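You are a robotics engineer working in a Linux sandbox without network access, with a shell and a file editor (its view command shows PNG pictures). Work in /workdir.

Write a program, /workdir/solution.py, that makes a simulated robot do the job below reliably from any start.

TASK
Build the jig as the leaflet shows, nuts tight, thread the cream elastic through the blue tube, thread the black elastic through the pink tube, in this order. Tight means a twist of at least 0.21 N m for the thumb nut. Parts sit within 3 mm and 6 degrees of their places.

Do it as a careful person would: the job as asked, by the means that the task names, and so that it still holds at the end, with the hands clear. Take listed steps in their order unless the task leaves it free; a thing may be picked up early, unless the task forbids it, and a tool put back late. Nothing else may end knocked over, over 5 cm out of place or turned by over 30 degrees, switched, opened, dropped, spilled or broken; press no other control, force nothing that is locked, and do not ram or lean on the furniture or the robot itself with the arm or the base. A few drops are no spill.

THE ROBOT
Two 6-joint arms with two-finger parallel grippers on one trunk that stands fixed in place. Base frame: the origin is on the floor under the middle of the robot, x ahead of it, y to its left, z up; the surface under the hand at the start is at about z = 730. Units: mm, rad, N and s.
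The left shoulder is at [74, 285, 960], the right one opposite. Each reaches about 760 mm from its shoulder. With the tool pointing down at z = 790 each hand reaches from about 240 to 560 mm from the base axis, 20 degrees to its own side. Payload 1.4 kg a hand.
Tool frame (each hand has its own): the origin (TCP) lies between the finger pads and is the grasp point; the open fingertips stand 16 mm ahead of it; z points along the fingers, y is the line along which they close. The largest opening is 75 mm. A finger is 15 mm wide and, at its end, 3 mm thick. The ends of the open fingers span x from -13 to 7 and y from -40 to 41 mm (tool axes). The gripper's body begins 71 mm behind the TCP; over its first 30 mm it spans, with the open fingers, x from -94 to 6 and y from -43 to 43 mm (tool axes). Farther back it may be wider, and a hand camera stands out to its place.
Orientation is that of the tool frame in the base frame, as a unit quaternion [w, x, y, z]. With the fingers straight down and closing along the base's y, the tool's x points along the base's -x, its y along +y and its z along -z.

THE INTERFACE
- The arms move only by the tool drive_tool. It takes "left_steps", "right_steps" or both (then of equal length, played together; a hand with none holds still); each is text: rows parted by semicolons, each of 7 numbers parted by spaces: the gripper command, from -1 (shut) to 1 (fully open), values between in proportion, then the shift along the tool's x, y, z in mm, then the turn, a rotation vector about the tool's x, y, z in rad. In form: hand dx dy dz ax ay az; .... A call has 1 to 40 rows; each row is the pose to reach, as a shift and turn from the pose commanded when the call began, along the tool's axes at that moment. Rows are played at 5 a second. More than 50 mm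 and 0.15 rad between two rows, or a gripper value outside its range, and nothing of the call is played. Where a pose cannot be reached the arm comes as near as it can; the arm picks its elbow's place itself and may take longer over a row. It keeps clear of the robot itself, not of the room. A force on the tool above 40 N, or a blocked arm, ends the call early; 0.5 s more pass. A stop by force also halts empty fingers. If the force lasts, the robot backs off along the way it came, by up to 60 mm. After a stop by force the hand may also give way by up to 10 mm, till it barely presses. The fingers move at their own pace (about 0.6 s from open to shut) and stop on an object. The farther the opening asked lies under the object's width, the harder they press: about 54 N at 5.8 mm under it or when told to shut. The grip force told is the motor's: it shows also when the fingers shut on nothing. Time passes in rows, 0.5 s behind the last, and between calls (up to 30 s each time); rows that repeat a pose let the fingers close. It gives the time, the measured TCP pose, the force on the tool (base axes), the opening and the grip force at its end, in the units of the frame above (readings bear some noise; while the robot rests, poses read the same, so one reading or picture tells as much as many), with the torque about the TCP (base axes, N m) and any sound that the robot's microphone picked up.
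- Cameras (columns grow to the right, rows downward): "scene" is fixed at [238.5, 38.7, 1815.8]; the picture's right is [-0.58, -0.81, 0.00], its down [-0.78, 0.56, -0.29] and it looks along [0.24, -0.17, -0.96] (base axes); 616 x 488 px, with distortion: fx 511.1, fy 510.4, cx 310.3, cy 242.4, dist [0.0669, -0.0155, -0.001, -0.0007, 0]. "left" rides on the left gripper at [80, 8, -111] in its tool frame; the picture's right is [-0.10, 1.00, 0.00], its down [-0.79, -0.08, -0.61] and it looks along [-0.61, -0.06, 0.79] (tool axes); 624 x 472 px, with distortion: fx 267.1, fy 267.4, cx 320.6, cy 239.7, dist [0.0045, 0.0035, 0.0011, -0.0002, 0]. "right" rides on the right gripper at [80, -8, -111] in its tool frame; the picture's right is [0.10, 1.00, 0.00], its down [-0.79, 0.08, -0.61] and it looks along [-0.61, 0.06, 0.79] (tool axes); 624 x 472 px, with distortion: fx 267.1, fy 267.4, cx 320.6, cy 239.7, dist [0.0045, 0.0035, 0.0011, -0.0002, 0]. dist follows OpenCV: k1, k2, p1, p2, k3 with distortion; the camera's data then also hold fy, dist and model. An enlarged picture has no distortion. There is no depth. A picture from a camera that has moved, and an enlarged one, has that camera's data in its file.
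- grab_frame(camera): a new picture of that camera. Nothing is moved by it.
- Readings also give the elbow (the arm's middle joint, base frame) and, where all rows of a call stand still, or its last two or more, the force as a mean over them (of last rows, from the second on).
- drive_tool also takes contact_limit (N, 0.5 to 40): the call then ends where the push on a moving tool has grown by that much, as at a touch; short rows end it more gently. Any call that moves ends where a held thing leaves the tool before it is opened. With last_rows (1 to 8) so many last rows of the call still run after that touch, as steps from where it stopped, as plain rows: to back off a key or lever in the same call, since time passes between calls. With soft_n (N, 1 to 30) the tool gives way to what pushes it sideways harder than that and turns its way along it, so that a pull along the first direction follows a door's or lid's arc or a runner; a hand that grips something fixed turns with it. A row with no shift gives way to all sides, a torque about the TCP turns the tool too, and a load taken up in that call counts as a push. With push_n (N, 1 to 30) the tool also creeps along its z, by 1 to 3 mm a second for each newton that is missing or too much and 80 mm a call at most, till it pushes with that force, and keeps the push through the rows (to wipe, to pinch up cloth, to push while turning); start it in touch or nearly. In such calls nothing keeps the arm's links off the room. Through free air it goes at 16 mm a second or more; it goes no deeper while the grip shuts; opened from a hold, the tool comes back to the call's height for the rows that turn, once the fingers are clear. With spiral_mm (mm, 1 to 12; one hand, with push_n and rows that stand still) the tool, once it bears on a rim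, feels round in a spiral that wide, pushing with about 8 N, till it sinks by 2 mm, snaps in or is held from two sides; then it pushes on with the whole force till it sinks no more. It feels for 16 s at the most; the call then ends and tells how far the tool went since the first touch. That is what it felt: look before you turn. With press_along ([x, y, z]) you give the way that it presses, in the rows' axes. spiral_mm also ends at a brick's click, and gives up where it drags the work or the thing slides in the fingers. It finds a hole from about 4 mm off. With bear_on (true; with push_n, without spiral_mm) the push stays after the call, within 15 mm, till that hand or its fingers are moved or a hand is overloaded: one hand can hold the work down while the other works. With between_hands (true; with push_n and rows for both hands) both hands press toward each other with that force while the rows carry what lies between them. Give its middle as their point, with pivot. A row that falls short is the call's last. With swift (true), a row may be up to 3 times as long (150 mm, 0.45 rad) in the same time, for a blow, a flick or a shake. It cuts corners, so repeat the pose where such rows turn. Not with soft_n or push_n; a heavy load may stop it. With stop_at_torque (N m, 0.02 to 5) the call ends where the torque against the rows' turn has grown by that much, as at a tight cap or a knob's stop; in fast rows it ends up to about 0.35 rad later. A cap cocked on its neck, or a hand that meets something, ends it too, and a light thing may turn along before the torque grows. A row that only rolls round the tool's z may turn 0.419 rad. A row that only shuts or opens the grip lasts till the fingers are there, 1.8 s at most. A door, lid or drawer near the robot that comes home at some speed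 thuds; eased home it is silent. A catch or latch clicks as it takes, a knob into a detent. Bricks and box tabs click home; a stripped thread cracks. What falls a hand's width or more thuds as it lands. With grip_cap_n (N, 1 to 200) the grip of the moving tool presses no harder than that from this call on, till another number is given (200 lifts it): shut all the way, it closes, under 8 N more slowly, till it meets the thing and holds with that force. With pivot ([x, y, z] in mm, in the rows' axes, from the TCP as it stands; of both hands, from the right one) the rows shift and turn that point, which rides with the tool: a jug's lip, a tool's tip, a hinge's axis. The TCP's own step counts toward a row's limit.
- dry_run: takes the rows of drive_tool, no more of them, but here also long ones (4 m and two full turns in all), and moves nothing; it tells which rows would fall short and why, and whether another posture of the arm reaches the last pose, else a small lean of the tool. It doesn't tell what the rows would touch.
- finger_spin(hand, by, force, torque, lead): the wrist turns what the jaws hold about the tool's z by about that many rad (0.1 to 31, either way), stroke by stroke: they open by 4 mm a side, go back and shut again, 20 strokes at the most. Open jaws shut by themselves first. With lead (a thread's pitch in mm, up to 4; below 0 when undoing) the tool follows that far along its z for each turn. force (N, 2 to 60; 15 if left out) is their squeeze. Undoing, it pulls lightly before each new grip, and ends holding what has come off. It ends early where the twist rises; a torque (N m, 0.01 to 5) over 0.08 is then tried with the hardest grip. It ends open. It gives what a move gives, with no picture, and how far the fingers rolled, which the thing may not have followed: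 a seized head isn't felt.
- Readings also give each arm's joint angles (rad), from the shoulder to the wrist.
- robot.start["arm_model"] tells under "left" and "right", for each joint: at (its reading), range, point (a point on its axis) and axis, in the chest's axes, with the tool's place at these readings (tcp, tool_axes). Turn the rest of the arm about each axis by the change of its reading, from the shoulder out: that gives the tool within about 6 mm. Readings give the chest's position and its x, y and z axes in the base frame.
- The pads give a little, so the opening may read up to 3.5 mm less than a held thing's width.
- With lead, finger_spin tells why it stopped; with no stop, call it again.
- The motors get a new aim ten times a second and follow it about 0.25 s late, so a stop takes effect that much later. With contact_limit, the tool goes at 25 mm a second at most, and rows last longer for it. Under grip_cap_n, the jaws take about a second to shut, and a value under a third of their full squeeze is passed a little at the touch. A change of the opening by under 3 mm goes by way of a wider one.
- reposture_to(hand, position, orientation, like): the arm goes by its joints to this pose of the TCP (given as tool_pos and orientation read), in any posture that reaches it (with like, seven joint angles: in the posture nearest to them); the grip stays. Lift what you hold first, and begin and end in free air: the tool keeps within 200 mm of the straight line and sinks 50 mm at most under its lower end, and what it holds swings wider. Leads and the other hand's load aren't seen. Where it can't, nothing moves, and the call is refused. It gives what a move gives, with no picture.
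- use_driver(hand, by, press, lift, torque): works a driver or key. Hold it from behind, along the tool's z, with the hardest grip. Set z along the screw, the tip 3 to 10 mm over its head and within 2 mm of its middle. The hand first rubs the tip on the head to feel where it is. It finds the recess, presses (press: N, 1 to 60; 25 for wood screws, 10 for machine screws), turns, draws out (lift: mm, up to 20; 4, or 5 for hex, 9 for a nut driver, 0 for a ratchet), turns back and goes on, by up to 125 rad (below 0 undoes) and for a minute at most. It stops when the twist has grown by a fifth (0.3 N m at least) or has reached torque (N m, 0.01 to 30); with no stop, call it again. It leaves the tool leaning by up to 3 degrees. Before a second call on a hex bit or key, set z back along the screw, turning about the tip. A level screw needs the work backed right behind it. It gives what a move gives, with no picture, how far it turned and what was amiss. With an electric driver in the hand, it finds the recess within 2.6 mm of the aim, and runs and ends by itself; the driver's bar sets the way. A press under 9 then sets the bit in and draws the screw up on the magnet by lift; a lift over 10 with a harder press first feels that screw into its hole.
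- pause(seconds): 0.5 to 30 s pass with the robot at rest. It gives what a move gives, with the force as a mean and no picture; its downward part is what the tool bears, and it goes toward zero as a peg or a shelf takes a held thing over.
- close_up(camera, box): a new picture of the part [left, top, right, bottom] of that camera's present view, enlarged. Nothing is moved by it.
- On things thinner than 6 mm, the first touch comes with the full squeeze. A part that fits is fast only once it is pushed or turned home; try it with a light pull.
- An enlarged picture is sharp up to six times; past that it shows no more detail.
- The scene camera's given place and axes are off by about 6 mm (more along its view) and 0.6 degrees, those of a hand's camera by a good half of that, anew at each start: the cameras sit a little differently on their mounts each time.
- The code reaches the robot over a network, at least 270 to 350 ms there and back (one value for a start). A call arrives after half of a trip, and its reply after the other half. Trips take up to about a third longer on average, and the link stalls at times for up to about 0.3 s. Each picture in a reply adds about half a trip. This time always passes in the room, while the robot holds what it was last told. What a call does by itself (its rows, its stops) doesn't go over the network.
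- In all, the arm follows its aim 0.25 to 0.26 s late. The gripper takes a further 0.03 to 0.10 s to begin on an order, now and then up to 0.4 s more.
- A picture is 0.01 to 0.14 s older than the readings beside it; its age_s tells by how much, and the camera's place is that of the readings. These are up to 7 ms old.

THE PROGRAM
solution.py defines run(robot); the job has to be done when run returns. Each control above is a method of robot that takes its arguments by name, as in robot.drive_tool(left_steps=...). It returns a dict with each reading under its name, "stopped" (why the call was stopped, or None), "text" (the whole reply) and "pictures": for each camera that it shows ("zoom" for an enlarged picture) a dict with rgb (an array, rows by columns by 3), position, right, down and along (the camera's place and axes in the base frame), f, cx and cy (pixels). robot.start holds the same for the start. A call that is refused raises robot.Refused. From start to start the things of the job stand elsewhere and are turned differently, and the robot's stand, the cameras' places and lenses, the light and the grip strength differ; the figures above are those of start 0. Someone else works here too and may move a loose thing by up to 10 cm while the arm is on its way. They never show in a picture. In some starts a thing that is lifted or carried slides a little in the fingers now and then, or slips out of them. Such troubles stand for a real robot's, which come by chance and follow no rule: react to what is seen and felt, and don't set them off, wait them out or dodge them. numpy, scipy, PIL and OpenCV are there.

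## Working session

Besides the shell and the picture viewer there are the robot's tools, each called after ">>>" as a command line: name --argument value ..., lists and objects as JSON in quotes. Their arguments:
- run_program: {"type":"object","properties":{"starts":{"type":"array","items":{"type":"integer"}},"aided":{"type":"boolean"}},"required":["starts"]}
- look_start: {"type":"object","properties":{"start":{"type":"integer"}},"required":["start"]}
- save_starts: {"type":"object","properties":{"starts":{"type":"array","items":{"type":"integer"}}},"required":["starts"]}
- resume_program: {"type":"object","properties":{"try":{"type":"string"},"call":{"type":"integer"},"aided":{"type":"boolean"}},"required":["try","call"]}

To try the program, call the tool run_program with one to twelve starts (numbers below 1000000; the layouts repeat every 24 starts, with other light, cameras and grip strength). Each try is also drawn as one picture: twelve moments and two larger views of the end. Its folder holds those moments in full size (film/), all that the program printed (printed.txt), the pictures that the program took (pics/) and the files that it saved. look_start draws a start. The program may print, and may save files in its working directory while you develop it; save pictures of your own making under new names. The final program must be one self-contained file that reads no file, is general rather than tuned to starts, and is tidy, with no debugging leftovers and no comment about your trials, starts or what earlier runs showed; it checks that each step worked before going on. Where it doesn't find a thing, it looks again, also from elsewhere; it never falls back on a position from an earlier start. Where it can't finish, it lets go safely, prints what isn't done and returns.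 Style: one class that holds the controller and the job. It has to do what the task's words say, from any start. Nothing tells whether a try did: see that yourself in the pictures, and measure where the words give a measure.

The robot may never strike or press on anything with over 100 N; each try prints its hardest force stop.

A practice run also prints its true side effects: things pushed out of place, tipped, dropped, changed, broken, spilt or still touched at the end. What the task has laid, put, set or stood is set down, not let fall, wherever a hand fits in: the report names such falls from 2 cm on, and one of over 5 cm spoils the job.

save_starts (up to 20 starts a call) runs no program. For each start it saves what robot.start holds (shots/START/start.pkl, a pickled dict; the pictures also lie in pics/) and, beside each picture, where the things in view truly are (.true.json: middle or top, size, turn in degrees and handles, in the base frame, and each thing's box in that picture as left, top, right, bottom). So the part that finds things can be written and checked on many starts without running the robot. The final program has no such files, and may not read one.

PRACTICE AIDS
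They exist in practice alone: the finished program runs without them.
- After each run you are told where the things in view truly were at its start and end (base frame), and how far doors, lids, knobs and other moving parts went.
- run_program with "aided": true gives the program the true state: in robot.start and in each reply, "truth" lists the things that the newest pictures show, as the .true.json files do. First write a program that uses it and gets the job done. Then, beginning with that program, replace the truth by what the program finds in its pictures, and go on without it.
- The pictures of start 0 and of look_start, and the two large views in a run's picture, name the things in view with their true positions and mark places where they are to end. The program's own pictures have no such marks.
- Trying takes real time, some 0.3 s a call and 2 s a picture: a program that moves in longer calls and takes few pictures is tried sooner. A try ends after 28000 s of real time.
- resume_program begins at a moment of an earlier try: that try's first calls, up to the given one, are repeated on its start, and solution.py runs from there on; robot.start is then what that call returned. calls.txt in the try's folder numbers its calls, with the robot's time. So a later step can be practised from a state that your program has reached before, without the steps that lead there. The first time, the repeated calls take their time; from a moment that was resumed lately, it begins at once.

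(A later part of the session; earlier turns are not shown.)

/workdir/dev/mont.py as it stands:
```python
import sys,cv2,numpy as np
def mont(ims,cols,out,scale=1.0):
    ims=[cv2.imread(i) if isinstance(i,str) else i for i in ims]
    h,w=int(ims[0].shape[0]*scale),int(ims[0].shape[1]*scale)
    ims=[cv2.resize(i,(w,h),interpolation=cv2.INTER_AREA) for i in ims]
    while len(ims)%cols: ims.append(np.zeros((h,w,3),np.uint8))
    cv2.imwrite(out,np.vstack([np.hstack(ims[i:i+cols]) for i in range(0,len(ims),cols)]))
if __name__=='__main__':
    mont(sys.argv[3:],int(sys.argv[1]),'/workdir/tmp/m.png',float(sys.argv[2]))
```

>>> run_program --starts '[0,1,2,3,4,5]' --aided true

```text
start 0: the program ran to its end; ended at 351 s after 162 calls; force stops 0; side effects: none; picture: runs/027_start0/film.png
truly, at the start (base frame, mm): jig base middle [534.0, -174.0, 782.0], turned -151.0 degrees; bunched blue tube middle [587.0, -451.0, 754.0], turned -43.0 degrees; guide pipe middle [247.0, -346.0, 774.0], turned -130.0 degrees; clamp bar middle [340.0, -414.0, 736.0], turned -99.0 degrees; bunched pink tube middle [327.0, -129.0, 754.0], turned -94.0 degrees; guide pipe middle [534.0, -318.0, 774.0], turned -155.0 degrees; clamp bar middle [311.0, -485.0, 736.0], turned 121.0 degrees; thumb nut middle [442.0, -593.0, 738.0], turned -88.0 degrees; thumb nut middle [408.0, -327.0, 738.0], turned 112.0 degrees; cream elastic middle [367.0, 186.0, 732.0]; blue tube top [587.0, -451.0, 754.0], turned -43.0 degrees; black elastic middle [459.0, 275.0, 731.0]; pink tube top [327.0, -129.0, 754.0], turned -94.0 degrees; bodkin middle [303.0, 64.0, 732.0], turned -108.0 degrees; bodkin middle [461.0, 136.0, 732.0], turned -80.0 degrees
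truly, at the end (base frame, mm): jig base middle [464.0, -123.0, 782.0], turned -87.0 degrees; bunched blue tube middle [587.0, -451.0, 754.0], turned -43.0 degrees; guide pipe middle [247.0, -346.0, 774.0], turned -130.0 degrees; clamp bar middle [340.0, -414.0, 736.0], turned -99.0 degrees; bunched pink tube middle [327.0, -129.0, 754.0], turned -94.0 degrees; guide pipe middle [534.0, -318.0, 774.0], turned -155.0 degrees; clamp bar middle [311.0, -485.0, 736.0], turned 121.0 degrees; thumb nut middle [442.0, -593.0, 738.0], turned -88.0 degrees; thumb nut middle [408.0, -327.0, 738.0], turned 112.0 degrees; cream elastic middle [365.0, 198.0, 732.0]; blue tube top [587.0, -451.0, 754.0], turned -43.0 degrees; black elastic middle [457.0, 271.0, 732.0]; pink tube top [327.0, -129.0, 754.0], turned -94.0 degrees; bodkin middle [461.0, 130.0, 732.0], turned -78.0 degrees; bodkin middle [300.0, 90.0, 732.0], turned -98.0 degrees; leaflet middle [761.0, 22.0, 863.0], turned -94.0 degrees

start 1: the program ran to its end; ended at 267 s after 121 calls; force stops 0; side effects: none; picture: runs/027_start1/film.png
truly, at the start (base frame, mm): jig base middle [516.0, -152.0, 782.0], turned 83.0 degrees; bunched blue tube middle [399.0, -437.0, 754.0], turned 166.0 degrees; guide pipe middle [517.0, -313.0, 774.0], turned 157.0 degrees; clamp bar middle [705.0, -375.0, 736.0], turned -150.0 degrees; bunched pink tube middle [432.0, -343.0, 754.0], turned -30.0 degrees; guide pipe middle [417.0, -574.0, 774.0], turned -44.0 degrees; clamp bar middle [594.0, -488.0, 736.0], turned -68.0 degrees; thumb nut middle [682.0, -133.0, 738.0], turned 172.0 degrees; thumb nut middle [608.0, -302.0, 738.0], turned 50.0 degrees; cream elastic middle [421.0, 253.0,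 732.0]; blue tube top [399.0, -437.0, 754.0], turned 166.0 degrees; black elastic middle [600.0, 189.0, 732.0]; pink tube top [432.0, -343.0, 754.0], turned -30.0 degrees; bodkin middle [410.0, 115.0, 732.0], turned -85.0 degrees; bodkin middle [559.0, 56.0, 732.0], turned -98.0 degrees
truly, at the end (base frame, mm): jig base middle [413.0, -178.0, 782.0], turned 86.0 degrees; bunched blue tube middle [399.0, -437.0, 754.0], turned 166.0 degrees; guide pipe middle [517.0, -313.0, 774.0], turned 157.0 degrees; clamp bar middle [705.0, -375.0, 736.0], turned -150.0 degrees; bunched pink tube middle [432.0, -343.0, 754.0], turned -30.0 degrees; guide pipe middle [417.0, -574.0, 774.0], turned -44.0 degrees; clamp bar middle [594.0, -488.0, 736.0], turned -68.0 degrees; thumb nut middle [682.0, -133.0, 738.0], turned 172.0 degrees; thumb nut middle [608.0, -302.0, 738.0], turned 50.0 degrees; cream elastic middle [421.0, 253.0, 732.0]; blue tube top [399.0, -437.0, 754.0], turned 166.0 degrees; black elastic middle [471.0, 130.0, 733.0]; pink tube top [432.0, -343.0, 754.0], turned -30.0 degrees; bodkin middle [410.0, 115.0, 732.0], turned -85.0 degrees; bodkin middle [366.0, 8.0, 735.0], turned -101.0 degrees

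start 2: the program ran to its end; ended at 242 s after 104 calls; force stops 0; side effects: none; picture: runs/027_start2/film.png
truly, at the start (base frame, mm): jig base middle [571.0, -138.0, 782.0], turned 11.0 degrees; bunched blue tube middle [548.0, -446.0, 754.0], turned -93.0 degrees; guide pipe middle [348.0, -274.0, 774.0], turned 97.0 degrees; clamp bar middle [386.0, -441.0, 736.0], turned -171.0 degrees; bunched pink tube middle [555.0, -328.0, 754.0], turned 9.0 degrees; guide pipe middle [470.0, -403.0, 774.0], turned 106.0 degrees; clamp bar middle [442.0, -289.0, 736.0], turned 127.0 degrees; thumb nut middle [323.0, -65.0, 738.0], turned 99.0 degrees; thumb nut middle [371.0, -594.0, 738.0], turned 152.0 degrees; cream elastic middle [427.0, 233.0, 730.0]; blue tube top [548.0, -446.0, 754.0], turned -93.0 degrees; black elastic middle [484.0, 213.0, 732.0]; pink tube top [555.0, -328.0, 754.0], turned 9.0 degrees; bodkin middle [372.0, 106.0, 732.0], turned -104.0 degrees; bodkin middle [474.0, 75.0, 743.0], turned -85.0 degrees
truly, at the end (base frame, mm): jig base middle [454.0, -158.0, 782.0], turned 95.0 degrees; bunched blue tube middle [548.0, -446.0, 754.0], turned -93.0 degrees; guide pipe middle [348.0, -274.0, 774.0], turned 97.0 degrees; clamp bar middle [386.0, -441.0, 736.0], turned -171.0 degrees; bunched pink tube middle [555.0, -328.0, 754.0], turned 9.0 degrees; guide pipe middle [470.0, -403.0, 774.0], turned 106.0 degrees; clamp bar middle [426.0, -321.0, 736.0], turned 114.0 degrees; thumb nut middle [323.0, -65.0, 738.0], turned 99.0 degrees; thumb nut middle [371.0, -594.0, 738.0], turned 152.0 degrees; cream elastic middle [411.0, 229.0, 731.0]; blue tube top [548.0, -446.0, 754.0], turned -93.0 degrees; black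 elastic middle [485.0, 215.0, 732.0]; pink tube top [555.0, -328.0, 754.0], turned 9.0 degrees; bodkin middle [486.0, 81.0, 742.0], turned -80.0 degrees; bodkin middle [346.0, 101.0, 732.0], turned -99.0 degrees; leaflet middle [819.0, -112.0, 863.0], turned -94.0 degrees

start 3: the program ran to its end; ended at 412 s after 175 calls; force stops 0; side effects: none; picture: runs/027_start3/film.png
truly, at the start (base frame, mm): jig base middle [548.0, -140.0, 782.0], turned -90.0 degrees; bunched blue tube middle [362.0, -124.0, 754.0], turned -165.0 degrees; guide pipe middle [664.0, -516.0, 774.0], turned -163.0 degrees; clamp bar middle [538.0, -296.0, 736.0], turned -80.0 degrees; bunched pink tube middle [374.0, -339.0, 754.0], turned 128.0 degrees; guide pipe middle [342.0, -444.0, 774.0], turned 17.0 degrees; clamp bar middle [379.0, -566.0, 736.0], turned -37.0 degrees; thumb nut middle [683.0, -263.0, 738.0], turned -35.0 degrees; thumb nut middle [350.0, -261.0, 738.0], turned 105.0 degrees; cream elastic middle [431.0, 220.0, 732.0]; blue tube top [362.0, -124.0, 754.0], turned -165.0 degrees; black elastic middle [536.0, 233.0, 732.0]; pink tube top [374.0, -339.0, 754.0], turned 128.0 degrees; bodkin middle [395.0, 86.0, 732.0], turned -95.0 degrees; bodkin middle [590.0, 106.0, 732.0], turned -57.0 degrees
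truly, at the end (base frame, mm): jig base middle [383.0, -206.0, 782.0], turned -82.0 degrees; bunched blue tube middle [476.0, -457.0, 754.0], turned -174.0 degrees; guide pipe middle [664.0, -516.0, 774.0], turned -163.0 degrees; clamp bar middle [538.0, -296.0, 736.0], turned -80.0 degrees; bunched pink tube middle [374.0, -339.0, 754.0], turned 128.0 degrees; guide pipe middle [342.0, -444.0, 774.0], turned 17.0 degrees; clamp bar middle [379.0, -566.0, 736.0], turned -37.0 degrees; thumb nut middle [683.0, -263.0, 738.0], turned -35.0 degrees; thumb nut middle [361.0, -51.0, 738.0], turned 101.0 degrees; cream elastic middle [431.0, 218.0, 732.0]; blue tube top [476.0, -457.0, 754.0], turned -174.0 degrees; black elastic middle [536.0, 233.0, 732.0]; pink tube top [374.0, -339.0, 754.0], turned 128.0 degrees; bodkin middle [593.0, 106.0, 732.0], turned -60.0 degrees; bodkin middle [395.0, 83.0, 732.0], turned -98.0 degrees; leaflet middle [845.0, -94.0, 863.0], turned -98.0 degrees

start 4: the program ran to its end; ended at 408 s after 173 calls; force stops 0; side effects: none; picture: runs/027_start4/film.png
truly, at the start (base frame, mm): jig base middle [542.0, -175.0, 782.0], turned -105.0 degrees; bunched blue tube middle [299.0, -341.0, 754.0], turned -57.0 degrees; guide pipe middle [446.0, -338.0, 774.0], turned -127.0 degrees; clamp bar middle [277.0, -170.0, 736.0], turned 169.0 degrees; bunched pink tube middle [352.0, -594.0, 754.0], turned -79.0 degrees; guide pipe middle [272.0, -268.0, 774.0], turned -5.0 degrees; clamp bar middle [565.0, -412.0, 736.0], turned 90.0 degrees; thumb nut middle [710.0, -283.0, 738.0], turned 94.0 degrees; thumb nut middle [377.0, -87.0, 738.0], turned 161.0 degrees; cream elastic middle [347.0, 293.0, 726.0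]; blue tube top [299.0, -341.0, 754.0], turned -57.0 degrees; black elastic middle [518.0, 236.0, 732.0]; pink tube top [352.0, -594.0, 754.0], turned -79.0 degrees; bodkin middle [334.0, 157.0, 740.0], turned -87.0 degrees; bodkin middle [491.0, 99.0, 732.0], turned -92.0 degrees
truly, at the end (base frame, mm): jig base middle [392.0, -142.0, 782.0], turned 99.0 degrees; bunched blue tube middle [299.0, -341.0, 754.0], turned -57.0 degrees; guide pipe middle [446.0, -338.0, 774.0], turned -127.0 degrees; clamp bar middle [277.0, -170.0, 736.0], turned 169.0 degrees; bunched pink tube middle [352.0, -594.0, 754.0], turned -79.0 degrees; guide pipe middle [272.0, -268.0, 774.0], turned -5.0 degrees; clamp bar middle [565.0, -412.0, 736.0], turned 90.0 degrees; thumb nut middle [710.0, -283.0, 738.0], turned 94.0 degrees; thumb nut middle [258.0, -6.0, 738.0], turned -175.0 degrees; cream elastic middle [347.0, 293.0, 726.0]; blue tube top [299.0, -341.0, 754.0], turned -57.0 degrees; black elastic middle [520.0, 237.0, 732.0]; pink tube top [352.0, -594.0, 754.0], turned -79.0 degrees; bodkin middle [487.0, 104.0, 732.0], turned -101.0 degrees; bodkin middle [334.0, 157.0, 740.0], turned -87.0 degrees; leaflet middle [749.0, 37.0, 863.0], turned -90.0 degrees

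start 5: the program ran to its end; ended at 179 s after 82 calls; force stops 0; side effects: none; picture: runs/027_start5/film.png
truly, at the start (base frame, mm): jig base middle [427.0, -220.0, 782.0], turned -75.0 degrees; bunched blue tube middle [574.0, -617.0, 754.0], turned -112.0 degrees; guide pipe middle [694.0, -333.0, 774.0], turned 129.0 degrees; clamp bar middle [398.0, -519.0, 736.0], turned -58.0 degrees; bunched pink tube middle [692.0, -494.0, 754.0], turned 137.0 degrees; guide pipe middle [469.0, -359.0, 774.0], turned 56.0 degrees; clamp bar middle [272.0, -274.0, 736.0], turned -1.0 degrees; thumb nut middle [309.0, -404.0, 738.0], turned -157.0 degrees; thumb nut middle [365.0, -403.0, 738.0], turned 163.0 degrees; cream elastic middle [385.0, 185.0, 732.0]; blue tube top [574.0, -617.0, 754.0], turned -112.0 degrees; black elastic middle [514.0, 168.0, 732.0]; pink tube top [692.0, -494.0, 754.0], turned 137.0 degrees; bodkin middle [367.0, 47.0, 732.0], turned -87.0 degrees; bodkin middle [501.0, 30.0, 732.0], turned -88.0 degrees
truly, at the end (base frame, mm): jig base middle [427.0, -220.0, 782.0], turned -75.0 degrees; bunched blue tube middle [574.0, -617.0, 754.0], turned -112.0 degrees; guide pipe middle [694.0, -333.0, 774.0], turned 129.0 degrees; clamp bar middle [398.0, -519.0, 736.0], turned -58.0 degrees; bunched pink tube middle [692.0, -494.0, 754.0], turned 137.0 degrees; guide pipe middle [469.0, -359.0, 774.0], turned 56.0 degrees; clamp bar middle [272.0, -274.0, 736.0], turned -1.0 degrees; thumb nut middle [309.0, -404.0, 738.0], turned -157.0 degrees; thumb nut middle [365.0, -403.0, 738.0], turned 163.0 degrees; cream elastic middle [386.0, 186.0, 732.0]; blue tube top [574.0, -617.0, 754.0], turned -112.0 degrees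; black elastic middle [516.0, 163.0, 732.0]; pink tube top [692.0, -494.0, 754.0], turned 137.0 degrees; bodkin middle [527.0, 23.0, 732.0], turned -79.0 degrees; bodkin middle [336.0, 63.0, 732.0], turned -99.0 degrees; leaflet middle [725.0, 4.0, 863.0], turned -79.0 degrees
```

```bash
cd /workdir; cat dev/consts.py dev/arm.py dev/plan.py dev/job.py
```

```text
KIT = {"blue": 1, "pink": 1, "pipe": 2, "bar": 2, "nut": 2}
NAMES = {"blue": "blue tube", "pink": "pink tube", "pipe": "guide pipe", "bar": "clamp bar", "nut": "thumb nut",
         "red": "cream elastic's bodkin", "yellow": "black elastic's bodkin"}
GRIPPED = {"blue": 44, "pink": 44, "pipe": 25, "bar": 12, "nut": 16, "red": 4.5, "yellow": 4.5}
SCAN = {"right": [(0.45, 270, 990, 0.03), (0.45, 400, 1000, -0.3), (-0.2, 400, 1000, -0.3), (-0.45, 280, 990, 0.03)],
        "left": [(0.0, 280, 990, 0.0), (-0.3, 400, 990, -0.35), (-0.65, 300, 990, 0.0)]}
CALIBRATION = {"right": [(180, -45, 0, 320), (100, -10, -0.45, 300), (100, 25, -0.35, 300), (180, -22, 0, 300),
                         (260, -10, 0.45, 300), (260, 25, 0.35, 300)],
               "left": [(180, -50, 0, 330), (115, -40, -0.6, 320), (150, -35, -0.4, 400), (180, -35, 0, 300),
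                        (215, -40, 0.4, 400), (245, -40, 0.6, 320)]}
TUBE_LEAN = 0.22
TIGHT = 0.33  # N m as read, which holds up to 0.1 N m of the wrist's own friction
SEAT_SEARCH = {"blue": ([1.5, 1.5, 2, 0.03, 0.03, 1e-3], (0,)), "pink": ([1.5, 1.5, 2, 0.03, 0.03, 1e-3], (0,)),
               "pipe": ([0.8, 0.8, 2, 0.01, 0.01, 1e-3], (0, 3, -3, -6, -9, -12, -15)),
               "bar": ([0.8, 0.8, 1.5, 0.02, 0.02, 0.1], (0, -3, -7, -12, -18)),
               "nut": ([0.3, 0.3, 1.2, 0.005, 0.005, 1e-3], (0, 2.5, 5, 7.5))}


# ---------------------------------------------------------------- the controller and the job

BAND = np.array([[-6, -24, -13, -11, -8, -10], [5, 13, 13, 11, 8, 10]]) / 1e3
JUMP = np.array([2.5, 4.0, 3.5, 2.5, 2.5, 2.5]) / 1e3
BACK_OFF = np.array([25, -55, -40, 50, 45, 50]) / 1e3
SHOULDER, ROLL = 1, 5
OTHER = {"right": "left", "left": "right"}
GRID = np.stack(np.meshgrid(np.arange(120, 860, 5.0), np.arange(-800, 400, 5.0), [TABLE], indexing="ij"), -1)[:, :, 0]


class Trouble(Exception):
    """A step didn't work out."""


class Part:
    """A loose part: its kind, its pose as last seen, and its place in the jig once it sits there."""

    def __init__(self, kind, T):
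        self.kind, self.shape, self.T, self.seat = kind, SHAPES[kind], T, None

    @property
    def upright(self):
        return abs(self.T[2, 2]) > 0.7

    def points(self, T=None):
        return apply(self.T if T is None else T, self.shape.cloud)


def between(A, B, t):
    return pose(A[:3, :3] @ rot(t * rotvec(A[:3, :3].T @ B[:3, :3])), A[:3, 3] + t * (B[:3, 3] - A[:3, 3]))


def gap(A, B):
    """Distance and angle between two poses."""
    cos = (np.trace(A[:3, :3].T @ B[:3, :3]) - 1) / 2
    return np.linalg.norm(A[:3, 3] - B[:3, 3]), np.arccos(np.clip(cos, -1, 1))


def straight(A, B, step=20.0):
    """Poses on the way from A (left out) to B."""
    far, turn = gap(A, B)
    n = int(max(far / step, turn / 0.12)) + 1
    return [between(A, B, (i + 1) / n) for i in range(n)]


def bearing(hand, point):
    """Azimuth and level distance of a point from the hand's shoulder."""
    v = (point - shoulder(hand))[:2]
    return azimuth(v), np.linalg.norm(v)


def post(hand, outward, reach, height, tilt=0.0):
    """A pose in the arm's own plane, the camera toward the robot; outward is away from the other arm."""
    a = -SIDE[hand] * outward
    return pose(hand_frame(a + np.pi, tilt), shoulder(hand) * [1, 1, 0] + reach * heading(a) + height * UP)


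def look_pose(hand, target, side, tilt, distance, lean=0.0):
    """A pose from which the camera sees the target well clear of the fingers."""
    R = hand_frame(side, tilt) @ rx(lean)
    return pose(R, target - R @ ([80, -8 * SIDE[hand], -111] + distance * unit([-0.225, 0.02 * SIDE[hand], 1.087])))


def level(T, like):
    """T with no more tilt than like has."""
    return pose(rz(rotvec(T[:3, :3] @ like[:3, :3].T)[2]) @ like[:3, :3], T[:3, 3])


def facing(T, G, kind):
    """The same pose of a symmetric part, told so that its y is the closing line and its length leads to the camera."""
    R = G[:3, :3].T @ T[:3, :3]
    if kind in ("red", "yellow"):
        return T
    if kind == "bar":
        return T @ pose(max([np.eye(3), rx(np.pi), ry(np.pi), rz(np.pi)], key=lambda C: np.trace((R @ C)[:2, :2])))
    flip = rx(np.pi) if kind != "nut" and R[0, 2] < 0 else np.eye(3)
    return T @ pose(flip @ rz(np.arctan2(-(R @ flip)[1, 0], (R @ flip)[1, 1])))


def squared(grip, kind):
    """The pose in the hand that the flat pads force on a part: centred, its long axis across the closing line."""
    long = 0 if kind in ("bar", "red", "yellow") else 2
    axis = grip[:3, long]
    flat = unit(axis * [1, 0, 1])
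    turn = rot(np.cross(axis, flat) / np.sinc(np.arccos(np.clip(axis @ flat, -1, 1)) / np.pi))
    pad = np.array([0, 0, 10.0])
    return pose(turn @ grip[:3, :3], (pad + turn @ (grip[:3, 3] - pad)) * [1, 0, 1])


FOOTPRINT = np.array([(x, y, 0) for x in np.linspace(-65, 65, 9) for y in np.linspace(-80, 80, 11)])


def in_the_way(cloud, way):
    """Whether the base, at any of these poses, comes near the points."""
    return any((np.abs(apply(inv(B), cloud)[:, :2]) < [65 + 24, 80 + 24]).all(1).any() for B in way)


def drag_path(A, B):
    """The base's poses from A to B; it turns mostly toward the end."""
    n = len(straight(A, B, 15))
    return [pose(between(A, B, t ** 1.5)[:3, :3], between(A, B, t)[:3, 3]) for t in np.arange(1, n + 1) / n]


def exit_side(B):
    """Azimuth, in the base's own axes, of the pipes' end that is toward the right arm."""
    return 0.0 if B[1, 0] < 0 else np.pi


def robot_side(B):
    """Azimuth, in the base's own axes, of its long side's direction that is toward the robot."""
    return np.pi / 2 * np.sign(B[:2, 1] @ (shoulder("right") - B[:3, 3])[:2])


def lane_seat(y, side=0.0, lean=0.0):
    """A tube's or pipe's pose in the base, its axis toward side, rolled away from the studs by lean."""
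    return pose(rx(-np.sign(y) * lean) @ hand_frame(side, np.pi / 2), [0, y, AXIS_Z])


def tube_poses(y, side):
    """The hand's usual poses, in the base's axes, when it lays a tube."""
    T = lane_seat(y, side, TUBE_LEAN) @ pose(ry(np.radians(-55)), [10, 0, 0])
    return [T, moved(T, 55 * UP)]


def pipe_poses(y):
    """The hand's usual poses, in the base's axes, when it slides a pipe in."""
    return [pose(hand_frame(0, tilt), [x, y, z]) for x, z, tilt in
            ((-120, 80, 0.44), (-118, 66, 0.44), (-88, 66, 0.44), (-57, 66, 0.44), (-85, 100, 0), (-50, 54, 0))]


class Job:
    def __init__(self, robot):
        self.robot, self.reply = robot, robot.start
        self.lens = {h: {k: robot.start["pictures"][h][k] for k in ("f", "cx", "cy")} for h in SIDE}
        self.cal = Calibration({h: inv(self.reading(h)) @ camera_pose(robot.start["pictures"][h]) for h in SIDE})
        self.aim = {h: self.joints(h) for h in SIDE}
        self.lag = {h: np.zeros(6) for h in SIDE}
        self.opening = {h: 75.0 for h in SIDE}
        self.tint = {h: None for h in SIDE}
        self.calibrated = {h: False for h in SIDE}
        self.held = {h: None for h in SIDE}
        self.in_hand = {h: None for h in SIDE}
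        self.parts, self.base_known, self.rounds, self.site = [], False, 0, None
        self.room = np.full(GRID.shape[:2], 1e3)
        self.free = {h: np.zeros(GRID.shape[:2], bool) for h in SIDE}
        self.fixtures = {h: np.zeros((0, 3)) for h in SIDE}
        self.through = set()

    # ------------------------------------------------------------ readings

    def reading(self, hand):
        w, x, y, z = self.reply[hand + "_orientation"]
        return pose(Rotation.from_quat([x, y, z, w]).as_matrix(), self.reply[hand + "_tool_pos"])

    def joints(self, hand):
        q = inverse(hand, self.reading(hand))
        return np.delete(self.reply[hand + "_joint angles"], 2) if q is None else q

    def tool(self, hand):
        return self.cal.tool(hand, self.joints(hand))

    def width(self, hand):
        return self.reply[hand + "_width"]

    # ------------------------------------------------------------ moving

    def play(self, hand, aims, hold=2, step=46.0, **options):
        """Send the motors through these joint aims. False where the rows were cut short."""
        poses, last = [], self.aim[hand]
        for aim in aims:
            far, turn = gap(forward(hand, last), forward(hand, aim))
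            n = int(max(far / step, turn / 0.135)) + 1
            poses += [last + (aim - last) * (i + 1) / n for i in range(n)]
            last = aim
        poses += [last] * hold
        for first in range(0, len(poses), 40):
            back, chunk = inv(forward(hand, self.aim[hand])), poses[first:first + 40]
            rows = [[self.opening[hand] / 37.5 - 1, *untwist(back @ forward(hand, q))] for q in chunk]
            text = ";".join(" ".join("%.4f" % v for v in row) for row in rows)
            self.reply = self.robot.drive_tool(**{hand + "_steps": text}, **options)
            self.aim[hand] = chunk[-1]
            if self.reply["stopped"] or "out of reach" in self.reply["text"]:
                self.resync(hand)
                self.check_hold(hand)
                return False
        return True

    def resync(self, hand):
        self.aim[hand], self.lag[hand] = self.joints(hand), np.zeros(6)

    def follow(self, hand, poses, touching=False, **options):
        """Pass through true tool poses, each joint's aim leading by what its friction holds back."""
        q, lag, aims = self.joints(hand), self.lag[hand], []
        for T in poses:
            goal = self.cal.readings(hand, T)
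            if goal is None:
                raise Trouble("a pose is out of reach")
            lag, q = np.clip(lag + 20 * (goal - q), *BAND), goal
            aims.append(goal + lag)
        self.lag[hand] = lag
        done = self.play(hand, aims, **options)
        if done and not touching:
            self.aim[hand] = self.aim[hand] + 0.5 * np.clip(self.joints(hand) - q, -0.02, 0.02)
        return done

    def line(self, hand, T, step=30.0, **options):
        return self.follow(hand, straight(self.tool(hand), T, step), **options)

    def settle(self, hand, T, within=1.0, point=(0, 0, 10), weights=np.eye(3), tries=4, lever=60.0):
        """Trim the pose. Joints stick and jump, so only those are moved that gain more than they scatter."""

        def miss(q):
            now = self.cal.tool(hand, q)
            return np.r_[weights @ (apply(T, point) - apply(now, point)), lever * rotvec(T[:3, :3] @ now[:3, :3].T)]

        for _ in range(tries):
            q, lag = self.joints(hand), self.lag[hand]
            error = miss(q)
            J = np.column_stack([(error - miss(q + 1e-4 * e)) / 1e-4 for e in np.eye(6)])
            least, choice = max(error @ error - within ** 2, 0), None
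            for bits in range(1, 64):
                used = np.array([bits >> i & 1 for i in range(6)], bool)
                change = np.zeros(6)
                change[used] = np.linalg.lstsq(J[:, used], error, rcond=None)[0]
                scatter = JUMP * used * np.where(change * lag > 0, 1.0, 1.3)
                left = np.sum((error - J @ change) ** 2) + np.sum((J * scatter) ** 2) * 0.6
                if left < least:
                    least, choice = left, change
            if choice is None:
                break
            self.lag[hand] = np.where(choice == 0, lag, np.where(choice > 0, BAND[1], BAND[0]))
            self.play(hand, [self.aim[hand] + choice + 0.85 * (self.lag[hand] - lag)], hold=2)
        return np.linalg.norm(miss(self.joints(hand))[:3])

    def land(self, hand, aim):
        """Come down on this aim with every joint from a set side, as then friction stops them alike each time."""
        self.play(hand, [aim + BACK_OFF, aim + BACK_OFF, aim])
        self.lag[hand] = np.where(BACK_OFF > 0, *BAND)

    def swing(self, hand, joint, point):
        """The way (mm per rad) that a point of the tool takes when this joint alone turns."""
        turned = self.cal.tool(hand, self.joints(hand) + 1e-3 * np.eye(6)[joint])
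        return (apply(turned, point) - apply(self.tool(hand), point)) * 1e3

    def nudge(self, hand, joint, change, rows=2):
        """Turn one joint alone: with the others at rest, the tool's way is known."""
        start, lag = self.aim[hand], 0.4 * self.lag[hand]
        lag[joint] = BAND[int(change > 0), joint]
        change, self.lag[hand] = change * np.eye(6)[joint] + lag - self.lag[hand], lag
        return self.play(hand, [start + change * (i + 1) / rows for i in range(rows)], hold=3)

    def nod(self, hand, depth):
        self.nudge(hand, SHOULDER, -depth / self.swing(hand, SHOULDER, (0, 0, 10))[2])

    def fingers(self, hand, opening, **options):
        self.opening[hand] = float(np.clip(opening, 0, 75))
        self.play(hand, [], hold=2, **options)
        return self.width(hand)

    # ------------------------------------------------------------ finding a way

    def things(self, *skip):
        """Shape and pose of all that is known to lie about."""
        found = [(p.shape, p.T) for p in self.parts if p not in skip and p not in self.held.values()]
        return found + ([(SHAPES["base"], self.cal.base())] if self.base_known and "base" not in skip else [])

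    def obstacles(self, hand, *skip):
        other = self.tool(OTHER[hand])
        points = [apply(T, shape.cloud) for shape, T in self.things(*skip)]
        return np.vstack(points + [*self.fixtures.values(), apply(other, HAND.cloud[::6]), apply(other, hand_corners(75))])

    def clearance(self, hand, T, points, opening=None, floor=TABLE):
        """Least distance of the hand at T, and of what it holds, from the points, the floor and the trunk."""
        opening = self.width(hand) if opening is None else opening
        corners = apply(T, hand_corners(opening))
        room = min(corners[:, 2].min() - floor, np.maximum(corners[:, 0] - 115, corners[:, 2] - 1000).min(), 40.0)
        local = apply(inv(T), points[np.abs(points - T[:3, 3]).max(1) < 260])
        near = local[(np.abs(local - [0, 0, -90]) < [145, 105, 150]).all(1)]
        if len(near):
            room = min(room, hand_distance(near, opening).min())
        if self.held[hand]:
            shape, grip = self.held[hand].shape, self.in_hand[hand]
            near = apply(inv(grip), local[np.abs(local - grip[:3, 3]).max(1) < shape.radius + 40])
            room = min(room, apply(T @ grip, shape.corners)[:, 2].min() - floor, shape.distance(near).min(initial=40))
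        return room

    def slack(self, hand, T):
        q = self.cal.readings(hand, T)
        return -1.0 if q is None else min(slack(hand, T), slack(hand, forward(hand, q)))

    def raised(self, hand, T, level):
        """T lifted till the hand and its load are above that level, and drawn in as far as reach demands."""
        low = apply(T, hand_corners(self.width(hand)))[:, 2].min()
        if self.held[hand]:
            low = min(low, apply(T @ self.in_hand[hand], self.held[hand].shape.corners)[:, 2].min())
        inward = -heading(bearing(hand, T[:3, 3])[0])
        for pull in (0, 20, 45, 80, 120, -30, -60):
            up = moved(T, max(level - low, 0) * UP + pull * inward)
            if self.slack(hand, up) > 0.03:
                return up
        return T

    def sweep(self, hand, A, B):
        """Poses from A to B with all joints turning evenly."""
        a, b = inverse(hand, A), inverse(hand, B)
        if a is None or b is None:
            return straight(A, B)
        fine = [forward(hand, a + (b - a) * t) for t in np.linspace(0, 1, 9)]
        far, turn = np.max([gap(x, y) for x, y in zip(fine, fine[1:])], 0) * 8
        n = int(max(far / 38, turn / 0.12)) + 1
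        return [forward(hand, a + (b - a) * (i + 1) / n) for i in range(n)]

    def route(self, hand, goal):
        """The lowest way to the goal that keeps clear of everything known."""
        start, points = self.tool(hand), self.obstacles(hand)
        ends = [(T, self.clearance(hand, T, points)) for T in (start, goal)]
        best, best_room = None, -np.inf
        for level in (0, 765, 800, 850, 885, 920, None):
            stops = [self.raised(hand, T, 885 if level is None else level) for T in (start, goal)]
            if level is None:
                stops.insert(1, post(hand, -SIDE[hand] * bearing(hand, start[:3, 3] / 2 + goal[:3, 3] / 2)[0], 320, 980))
            path = straight(start, stops[0], 30)
            for A, B in zip(stops, stops[1:]):
                path += self.sweep(hand, A, B)
            path += straight(stops[-1], goal, 30)
            room = np.inf
            for A, B in zip([start] + path, path):
                for T in (between(A, B, 0.5), B):
                    wanted = min([18] + [spare - 1 + 0.12 * gap(T, end)[0] for end, spare in ends])
                    room = min(room, self.clearance(hand, T, points) - wanted, 1e3 * self.slack(hand, T) + 40)
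                if room <= best_room:
                    break
            if room > best_room:
                best, best_room = path, room
            if room >= 0:
                break
        if best_room < -12:
            raise Trouble("no clear way for the " + hand + " arm")
        return [B for A, B in zip([start] + best, best) if max(gap(A, B)) > 1e-3] or [goal]

    def travel(self, hand, goal, **options):
        for _ in range(2):
            if self.follow(hand, self.route(hand, goal), **options):
                return
            self.line(hand, self.raised(hand, self.tool(hand), 860))
        raise Trouble("the " + hand + " arm was stopped on its way")

    def park(self, hand):
        self.travel(hand, post(hand, 0.45, 260, 990), hold=0)

    # ------------------------------------------------------------ looking

    def look(self, hand, points=None, margin=20.0):
        """A picture of the hand's camera, enlarged on the points with that much (mm) around them."""
        lens, size = self.lens[hand], np.array([624.0, 472.0])
        lo, hi = np.zeros(2), size
        if points is not None:
            near = apply(inv(self.cal.camera(hand, self.joints(hand))), np.reshape(points, (-1, 3)))
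            depth = np.maximum(near[:, 2:], 40)
            uv, pad = lens["f"] * near[:, :2] / depth + [lens["cx"], lens["cy"]], lens["f"] * margin / depth
            lo, hi = np.clip((uv - pad).min(0), 0, size), np.clip((uv + pad).max(0), 0, size)
            half = size * np.clip(((hi - lo) / size).max(), 1 / 6, 1) / 2
            middle = np.clip((lo + hi) / 2, half, size - half)
            lo, hi = middle - half, middle + half
        picture = self.robot.close_up(camera=hand, box=[int(round(v)) for v in (*lo, *hi)])["pictures"]["zoom"]
        q = inverse(hand, camera_pose(picture) @ inv(self.cal.given[hand]))
        q = self.joints(hand) if q is None else q
        view = View(picture, hand, q, self.width(hand), self.cal.mount(hand), self.cal.camera(hand, q), self.tint[hand])
        if self.tint[hand] is None:
            self.tint[hand] = view.table
        return view

    def repose(self, view):
        view.cam, view.mount = self.cal.camera(view.hand, view.joints), self.cal.mount(view.hand)

    def viewpoint(self, hand, target, distance, toward=None, steep=0.95):
        """Go where the camera sees the target from about that elevation, and from the azimuth toward."""
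        q, points, choices = self.joints(hand), self.obstacles(hand), []
        for side in bearing(hand, target)[0] + np.pi + np.linspace(-1.8, 1.8, 13):
            for tilt in np.radians([-55, -40, -25, -10, 5, 20, 35]):
                for lean in (0, -0.4, 0.4):
                    T = look_pose(hand, target, side, tilt, distance, lean)
                    goal = inverse(hand, T)
                    if goal is not None:
                        eye = unit(apply(T, [80, 0, -111]) - target)
                        cost = 0.25 * np.abs(goal - q).max() + 2 * abs(np.arcsin(eye[2]) - steep) + 0.3 * abs(lean)
                        if toward is not None:
                            cost += 1.5 * abs(wrap(azimuth(eye) - toward)) * np.cos(steep)
                        choices.append((cost, T))
        for _, T in sorted(choices, key=lambda c: c[0]):
            if self.slack(hand, T) > 0.06 and self.clearance(hand, T, points) > 20:
                return self.travel(hand, T)
        raise Trouble("no place to look from")

    def jig(self):
        """The base's shape with all that sits in it."""
        return SHAPES["base"].carrying([(p.shape, p.seat) for p in self.parts if p.seat is not None])

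    def base_in(self, view, doubt=0.0):
        """Take in a sight of the base. Gives its pose as this view has it, or None."""
        others = [(p.shape, p.T) for p in self.parts if p.seat is None and p not in self.held.values()]
        fit = find_base(view, self.jig(), self.cal.base(), doubt, others + self.loads(), self.calibrated[view.hand])
        if fit.score < 0.5:
            return None
        seen = inv(view.cam) @ fit.T
        if self.cal.see_base(view, fit) > 5:
            self.cal.set_base(fit.T, 10.0)
            self.cal.see_base(view, fit)
        self.repose(view)
        for part in self.parts:
            if part.seat is not None:
                part.T = self.cal.base() @ part.seat
        return view.cam @ seen

    def loads(self):
        return [(self.held[h].shape, self.tool(h) @ self.in_hand[h]) for h in SIDE if self.held[h]]

    def check_hold(self, hand):
        """Raise where the fingers have lost their part."""
        part = self.held[hand]
        if part and self.width(hand) < 0.5 * GRIPPED[part.kind]:
            part.T = self.tool(hand) @ self.in_hand[hand]
            part.T[2, 3] = TABLE + 20
            self.held[hand] = None
            raise Trouble("the " + NAMES[part.kind] + " slipped out of the fingers")
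```

```bash
cd /workdir; for s in 0 1 2 3 4 5; do echo == $s; grep -v '^\s*$' runs/027_start$s/printed.txt | cut -c1-220 | awk '/left/{f=1} f' | tail -32; done
```

```text
== 0
== 1
== 2
== 3
== 4
== 5
```

```bash
cd /workdir; cat dev/trace.py dev/off.py dev/show.py; sed -n 140,204p dev/detect.py
```

```text
# ================================================================ DEV ONLY
import pickle, sys, time, os, traceback, functools
np.set_printoptions(precision=1, suppress=True, linewidth=200)
DEV = dict(stack=[], depth=0, calls=0, views=[], clock=0.0, job=None)


def brief(v):
    if isinstance(v, np.ndarray) and v.shape == (4, 4):
        return "[%.1f %.1f %.1f|z %.2f %.2f %.2f]" % (*v[:3, 3], *v[:3, 2])
    if isinstance(v, Part): return v.kind + "@%.0f,%.0f" % tuple(v.T[:2, 3])
    if isinstance(v, View): return "v%d" % v.n
    if isinstance(v, Fit): return "fit(%.2f n%d c%.2f %s)" % (v.score, v.count, v.cover, brief(v.T))
    if isinstance(v, (float, np.floating)): return "%.2f" % v
    if isinstance(v, np.ndarray): return str(v) if v.size <= 6 else "arr"
    if isinstance(v, (list, tuple)): return "(" + ",".join(brief(x) for x in v) + ")" if len(v) <= 4 else "list%d" % len(v)
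    if callable(v): return "fn"
    return str(v)[:60]


def say(*a):
    print("%6.1f #%d" % (DEV["clock"], DEV["calls"]), " " * DEV["depth"], *[x if isinstance(x, str) else brief(x) for x in a])


class Spy:
    def __init__(self, robot):
        self.r, self.start, self.Refused = robot, robot.start, robot.Refused

    def __getattr__(self, name):
        def call(**kw):
            r = getattr(self.r, name)(**kw)
            if name != "close_up":
                with open("calls.pkl", "ab") as f: pickle.dump((name, kw, {k: v for k, v in r.items() if k not in ("pictures", "truth")}, DEV["stack"][-1:]), f)
            DEV["calls"] += 1
            DEV["clock"] = r.get("clock", DEV["clock"])
            if r.get("truth"): DEV["truth"] = r["truth"]
            odd = [l for l in r["text"].split("\n") if not l.startswith(("left_", "right_", "chest", "clock", "taken", "truth")) and "joints allow" not in l]
            if odd and name not in ("close_up", "dry_run"): say("  TEXT", name, " | ".join(odd)[:420])
            return r
        return call


QUIET = "jig streak_of reading joints tool width play things obstacles clearance slack raised sweep route repose loads room_at spare check_hold follow resync grasps of_kind stranger held_at seated nod swing off_line nudge land persist accept best_grasp reach_at on_table".split()


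def traced(name, fn):
    @functools.wraps(fn)
    def inner(self, *a, **k):
        leaf = name in ("look", "line", "settle", "fingers", "base_in", "travel")
        t0 = time.process_time()
        if not leaf: say(name, *a)
        DEV["depth"] += 1
        DEV["stack"].append(name)
        try:
            r = fn(self, *a, **k)
        except Trouble as e:
            DEV["depth"] -= 1
            say("!!", name, str(e)); raise
        finally:
            DEV["stack"].pop()
        DEV["depth"] -= 1
        if name == "look":
            r.n = len(DEV["views"]); r.fits = []; DEV["views"].append(r); r.call = DEV["calls"]; r.truth = DEV.get("truth"); r.width = self.width(a[0]); r.things = [(k, T.copy()) for sh, T in self.things() for k in SHAPES if SHAPES[k] is sh]
            say("look", a[0], r, "zoom %.1f" % (r.f / 267), "cpu %.1f" % (time.process_time() - t0))
        elif name in ("line", "travel", "settle"):
            now = self.tool(a[0])
            say(name, a[0], a[1], "off", now[:3, 3] - a[1][:3, 3], "%.1fdeg" % np.degrees(gap(now, a[1])[1]), "F", np.array(self.reply[a[0] + "_contact_force"]), "w", self.width(a[0]), "->", r, *(["cpu %.1f" % (time.process_time() - t0)] if name == "travel" else []))
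        elif name == "base_in":
            say(name, *a, "->", None if r is None else untwist(inv(self.cal.base()) @ r) * [1, 1, 1, 57, 57, 57], a[0].fits[-1][2] if a[0].fits else None, "cpu %.1f" % (time.process_time() - t0))
        elif leaf or r is not None:
            say(name, *(a if leaf else ()), "->", r)
        if name in CHECKPOINTS: checkpoint(self, name)
        return r
    return inner


CHECKPOINTS = ("survey", "set_base_right", "lay_tube", "slide_pipe", "fit_bar", "screw_nut", "thread")
_refine = refine


def refine(views, shape, T, *a, **k):
    f = _refine(views, shape, T, *a, **k)
    for v in views:
        if hasattr(v, "fits"): v.fits.append((([n for n in SHAPES if SHAPES[n] is shape] + ["base"])[0], inv(v.cam) @ f.T, f))
    return f


def checkpoint(job, name):
    state = {k: v for k, v in job.__dict__.items() if k not in ("robot", "reply")}
    for p in job.parts: p.shape = None
    parts = list(job.parts)
    state["parts"] = [dict(p.__dict__) for p in parts]
    for p in job.parts: p.shape = SHAPES[p.kind]
    state["cal"] = job.cal.__dict__; state["held"] = {h: None for h in SIDE}
    state["reply"] = {k: v for k, v in job.reply.items() if k != "pictures"}
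    pickle.dump(state, open("state_%d.pkl" % (DEV["calls"] + DEV.get("first", 0)), "wb"))
    say("CHECKPOINT", name, DEV["calls"] + DEV.get("first", 0)); dump()


def restore(robot, path):
    job = Job.__new__(Job); state = pickle.load(open(path, "rb")); job.__dict__.update(state)
    job.__dict__.setdefault("calibrated", {"right": True, "left": False})
    job.robot = robot; job.cal = Calibration.__new__(Calibration); job.cal.__dict__.update(state["cal"])
    if len(job.cal.x) == 33:
        job.cal.x = np.r_[job.cal.x, 0, 0]; job.cal.P = np.pad(job.cal.P, (0, 2)); job.cal.P[33, 33] = job.cal.P[34, 34] = 25
        job.free = {"right": job.room > 0, "left": np.zeros(job.room.shape, bool)}; job.fixtures = {"right": job.fixtures, "left": np.zeros((0, 3))}; job.through = set()
    job.parts = []
    for d in state["parts"]:
        p = Part(d["kind"], d["T"]); p.__dict__.update(d); p.shape = SHAPES[p.kind]; job.parts.append(p)
    DEV["first"] = int(path.split("_")[-1][:-4])
    return job


def dump():
    os.makedirs("views", exist_ok=True)
    for v in DEV["views"]:
        if not getattr(v, "dumped", False) and (v is not DEV["views"][-1] or DEV.get("end")):
            pickle.dump(dict(png=cv2.imencode(".png", v.rgb)[1], f=v.f, centre=v.centre, hand=v.hand, joints=v.joints, cam=v.cam, mount=v.mount, table=v.table, width=v.width, truth=v.truth, things=v.things,
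                             fits=[(k, T, f.score) for k, T, f in v.fits]), open("views/%d.pkl" % v.n, "wb"))
            v.dumped = True
    DEV["views"] = [v if i >= len(DEV["views"]) - 8 or not getattr(v, "dumped", False) else Gone for i, v in enumerate(DEV["views"])]


class Gone: dumped = True


for _n, _f in list(Job.__dict__.items()):
    if callable(_f) and not _n.startswith("_") and _n not in QUIET:
        setattr(Job, _n, traced(_n, _f))


def run(robot):
    sys.stdout = open("log.txt", "w", buffering=1)
    spy = Spy(robot)
    try:
        resumed = robot.start.get("clock", 1) > 0
        job = restore(spy, "/workdir/runs/" + RESUME) if resumed else Job(spy)
        DEV["job"] = job
        script(job, resumed)
    except Exception:
        print(traceback.format_exc())
    DEV["end"] = True; dump()
    if DEV["job"]:
        j = DEV["job"]; say("END cpu %.0f" % time.process_time(), *j.parts[:4]); say(*j.parts[4:]); say("base", j.cal.base(), np.degrees(j.cal.x[32]), "x", np.degrees(j.cal.x[:6]), j.cal.x[9:12])
"""exec this: offline Job from a state file: job=offline('026_start0/state_198.pkl')"""
import sys,os,pickle,glob,time
sys.path.insert(0,'/workdir/dev')
from mont import mont
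for _f in ('kin','shapes','vision','detect','calib','consts','arm','plan'): exec(compile(open(f'/workdir/dev/{_f}.py').read(),_f+'.py','exec'))
exec(compile(''.join(open(f'/workdir/dev/{_f}.py').read() for _f in ('job','calib_job','pick','build','thread','main') if os.path.exists(f'/workdir/dev/{_f}.py')),'job.py','exec'))
_s=open('/workdir/dev/load.py').read(); exec(_s[_s.index('np.set_printoptions'):])
def say(*a): pass
DEV={}
_s=open('/workdir/dev/trace.py').read(); exec(_s[_s.index('def restore'):_s.index('def dump')])
def offline(p): return restore(None,'/workdir/runs/'+p)
def put(job,hand,T,width=None):
    R=forward(hand,job.cal.readings(hand,T)); x,y,z,w=Rotation.from_matrix(R[:3,:3]).as_quat()
    job.reply[hand+'_orientation']=[w,x,y,z]; job.reply[hand+'_tool_pos']=R[:3,3]
    if width is not None: job.reply[hand+'_width']=width
def calls(d):
    f=open(d+'/calls.pkl','rb'); out=[]
    while True:
        try: out.append(pickle.load(f))
        except EOFError: return out
"""show.py run n1 n2 ... [-s scale] [-c cols] [-r raw]: overlay the last fit of each kind on the saved views -> tmp/m.png"""
import sys
exec(open('/workdir/dev/load.py').read())
if __name__=='__main__':
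    a=sys.argv[1:]; opt={'-s':0.8,'-c':3,'-r':0}
    for k in opt:
        if k in a: i=a.index(k); opt[k]=float(a[i+1]); del a[i:i+2]
    ims=[]; d=None
    for x in a:
        if not x.lstrip('-').isdigit(): d=rundir(x); continue
        n=int(x)
        if n<0: n+=len(glob.glob(d+'/views/*.pkl'))
        v=loadview(d,n); last={}
        for k,T,s in v.fits: last[k]=(T,s)
        im=v.rgb[...,::-1].copy() if opt['-r'] else overlay(v,[(SHAPES[k],v.cam@T) for k,(T,s) in last.items()])
        cv2.putText(im,'%s v%d '%(d.split('/')[-1],n)+' '.join('%s %.2f'%(k,s) for k,(T,s) in last.items()),(4,462),0,0.55,(255,255,255),2); ims.append(im)
    mont(ims,min(int(opt['-c']),len(ims)),'/workdir/tmp/m.png',opt['-s'])
            seen &= ~other.hides(apply(inv(place), points), apply(inv(place), eye), -2)
        middle, ends = seen & (np.abs(face[:, 0]) < 29), seen & (np.abs(face[:, 0]) > 38)
        if s * unit(eye - points.mean(0)) @ T[:3, 1] > 0.3 and middle.sum() > 40 and ends.sum() > 20:
            warmth = view.at(view.log[..., 0] - view.log[..., 2], uv)
            total += -s * np.clip((np.median(warmth[ends]) - np.median(warmth[middle])) / 0.15 - 1, -1, 1)
    return total


def find_streak(view, kind, region, depth):
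    """The longest narrow patch of a bodkin's colour in the region: its ends' pixels, the slimmer end first,
    and how much slimmer (mm) that is. None where there is none."""
    scale = view.f / depth
    mask = ((view.colour(kind) > 0.5) & (view.own == 0)).astype(np.uint8)
    mask = cv2.morphologyEx(mask, cv2.MORPH_CLOSE, np.ones((3, 3), np.uint8))
    disc = cv2.getStructuringElement(cv2.MORPH_ELLIPSE, (int(17 * scale) | 1,) * 2)
    mask &= region & ~cv2.dilate(cv2.morphologyEx(mask, cv2.MORPH_OPEN, disc), np.ones((5, 5), np.uint8)).astype(bool)
    count, label, stats, _ = cv2.connectedComponentsWithStats(mask)
    patches = [np.argwhere(label == i)[:, ::-1] / scale for i in range(1, count) if stats[i, 4] > 6 * scale ** 2 + 3]
    narrow = [p for p in patches if len(p) > 50 * scale ** 2 and 0.6 < np.sqrt(np.linalg.eigvalsh(np.cov(p.T))[0]) < 4.5]
    if not narrow:
        return None
    points = max(narrow, key=len)
    for _ in range(2):
        middle, axes = points.mean(0), np.linalg.eigh(np.cov(points.T))[1]
        span = np.ptp((points - middle) @ axes[:, 1]) / 2
        points = np.vstack([p for p in patches if np.abs((p - middle) @ axes[:, 0]).mean() < 4.5
                            and np.abs((p - middle) @ axes[:, 1]).min() < span + 20])
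    across, along = ((points - middle) @ axes).T
    ends = np.array([along.min(), along.max()])
    widths = [np.ptp(across[np.abs(along - end) < 5]) for end in ends]
    pixels = scale * (middle + ends[:, None] * axes[:, 1])
    return pixels[np.argsort(widths)], abs(widths[0] - widths[1])


def fit_bodkin(sightings, guess, spread, pivot=0.0, others=()):
    """The bodkin's pose from its streaks, given as view and end pixels, and its misfit (mm).

    spread bounds the shift (mm) and the pitch and yaw (rad) about the point pivot on its length.
    An end that runs out of sight tells only the streak's line.
    """
    tips = np.array([[74.0, 0, 0], [-75.0, 0, 0]])

    def placed(d):
        return guess @ pose(rz(d[4]) @ ry(d[3]), d[:3] + [pivot, 0, 0]) @ pose(None, [-pivot, 0, 0])

    rules = []
    for view, ends in sightings:
        drawn = view.project(apply(guess, tips))
        ends = ends if (ends[0] - ends[1]) @ (drawn[0] - drawn[1]) > 0 else ends[::-1]
        eye, rays = view.cam[:3, 3], [unit(r) for r in view.rays(ends)]
        normal = unit(np.cross(*rays))
        for tip, ray, end, outward in zip(tips, rays, ends, (unit(ends[0] - ends[1]), unit(ends[1] - ends[0]))):
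            spot = np.linalg.lstsq(np.column_stack([guess[:3, 0], -ray]), eye - guess[:3, 3], rcond=None)[0][0]
            rules.append(([np.clip(spot, -75, 75), 0, 0], eye, normal / 0.6))
            beyond = apply(guess, [[spot + np.sign(tip[0]) * 5, 0, 0]])
            hidden = any(s.hides(apply(inv(T), beyond), apply(inv(T), eye), -3)[0] for s, T in others)
            if view.open_at(end + outward * 6) and not hidden:
                rules.append((tip, eye, np.cross(normal, ray) / 1.5))

    def misfit(d):
        T = placed(d)
        return np.r_[[(apply(T, point) - eye) @ weight for point, eye, weight in rules], d / spread]

    found = least_squares(misfit, np.zeros(5), loss="soft_l1", f_scale=2.0, x_scale=spread)
    return placed(found.x), 0.6 * np.abs(found.fun[:-5]).max()
```

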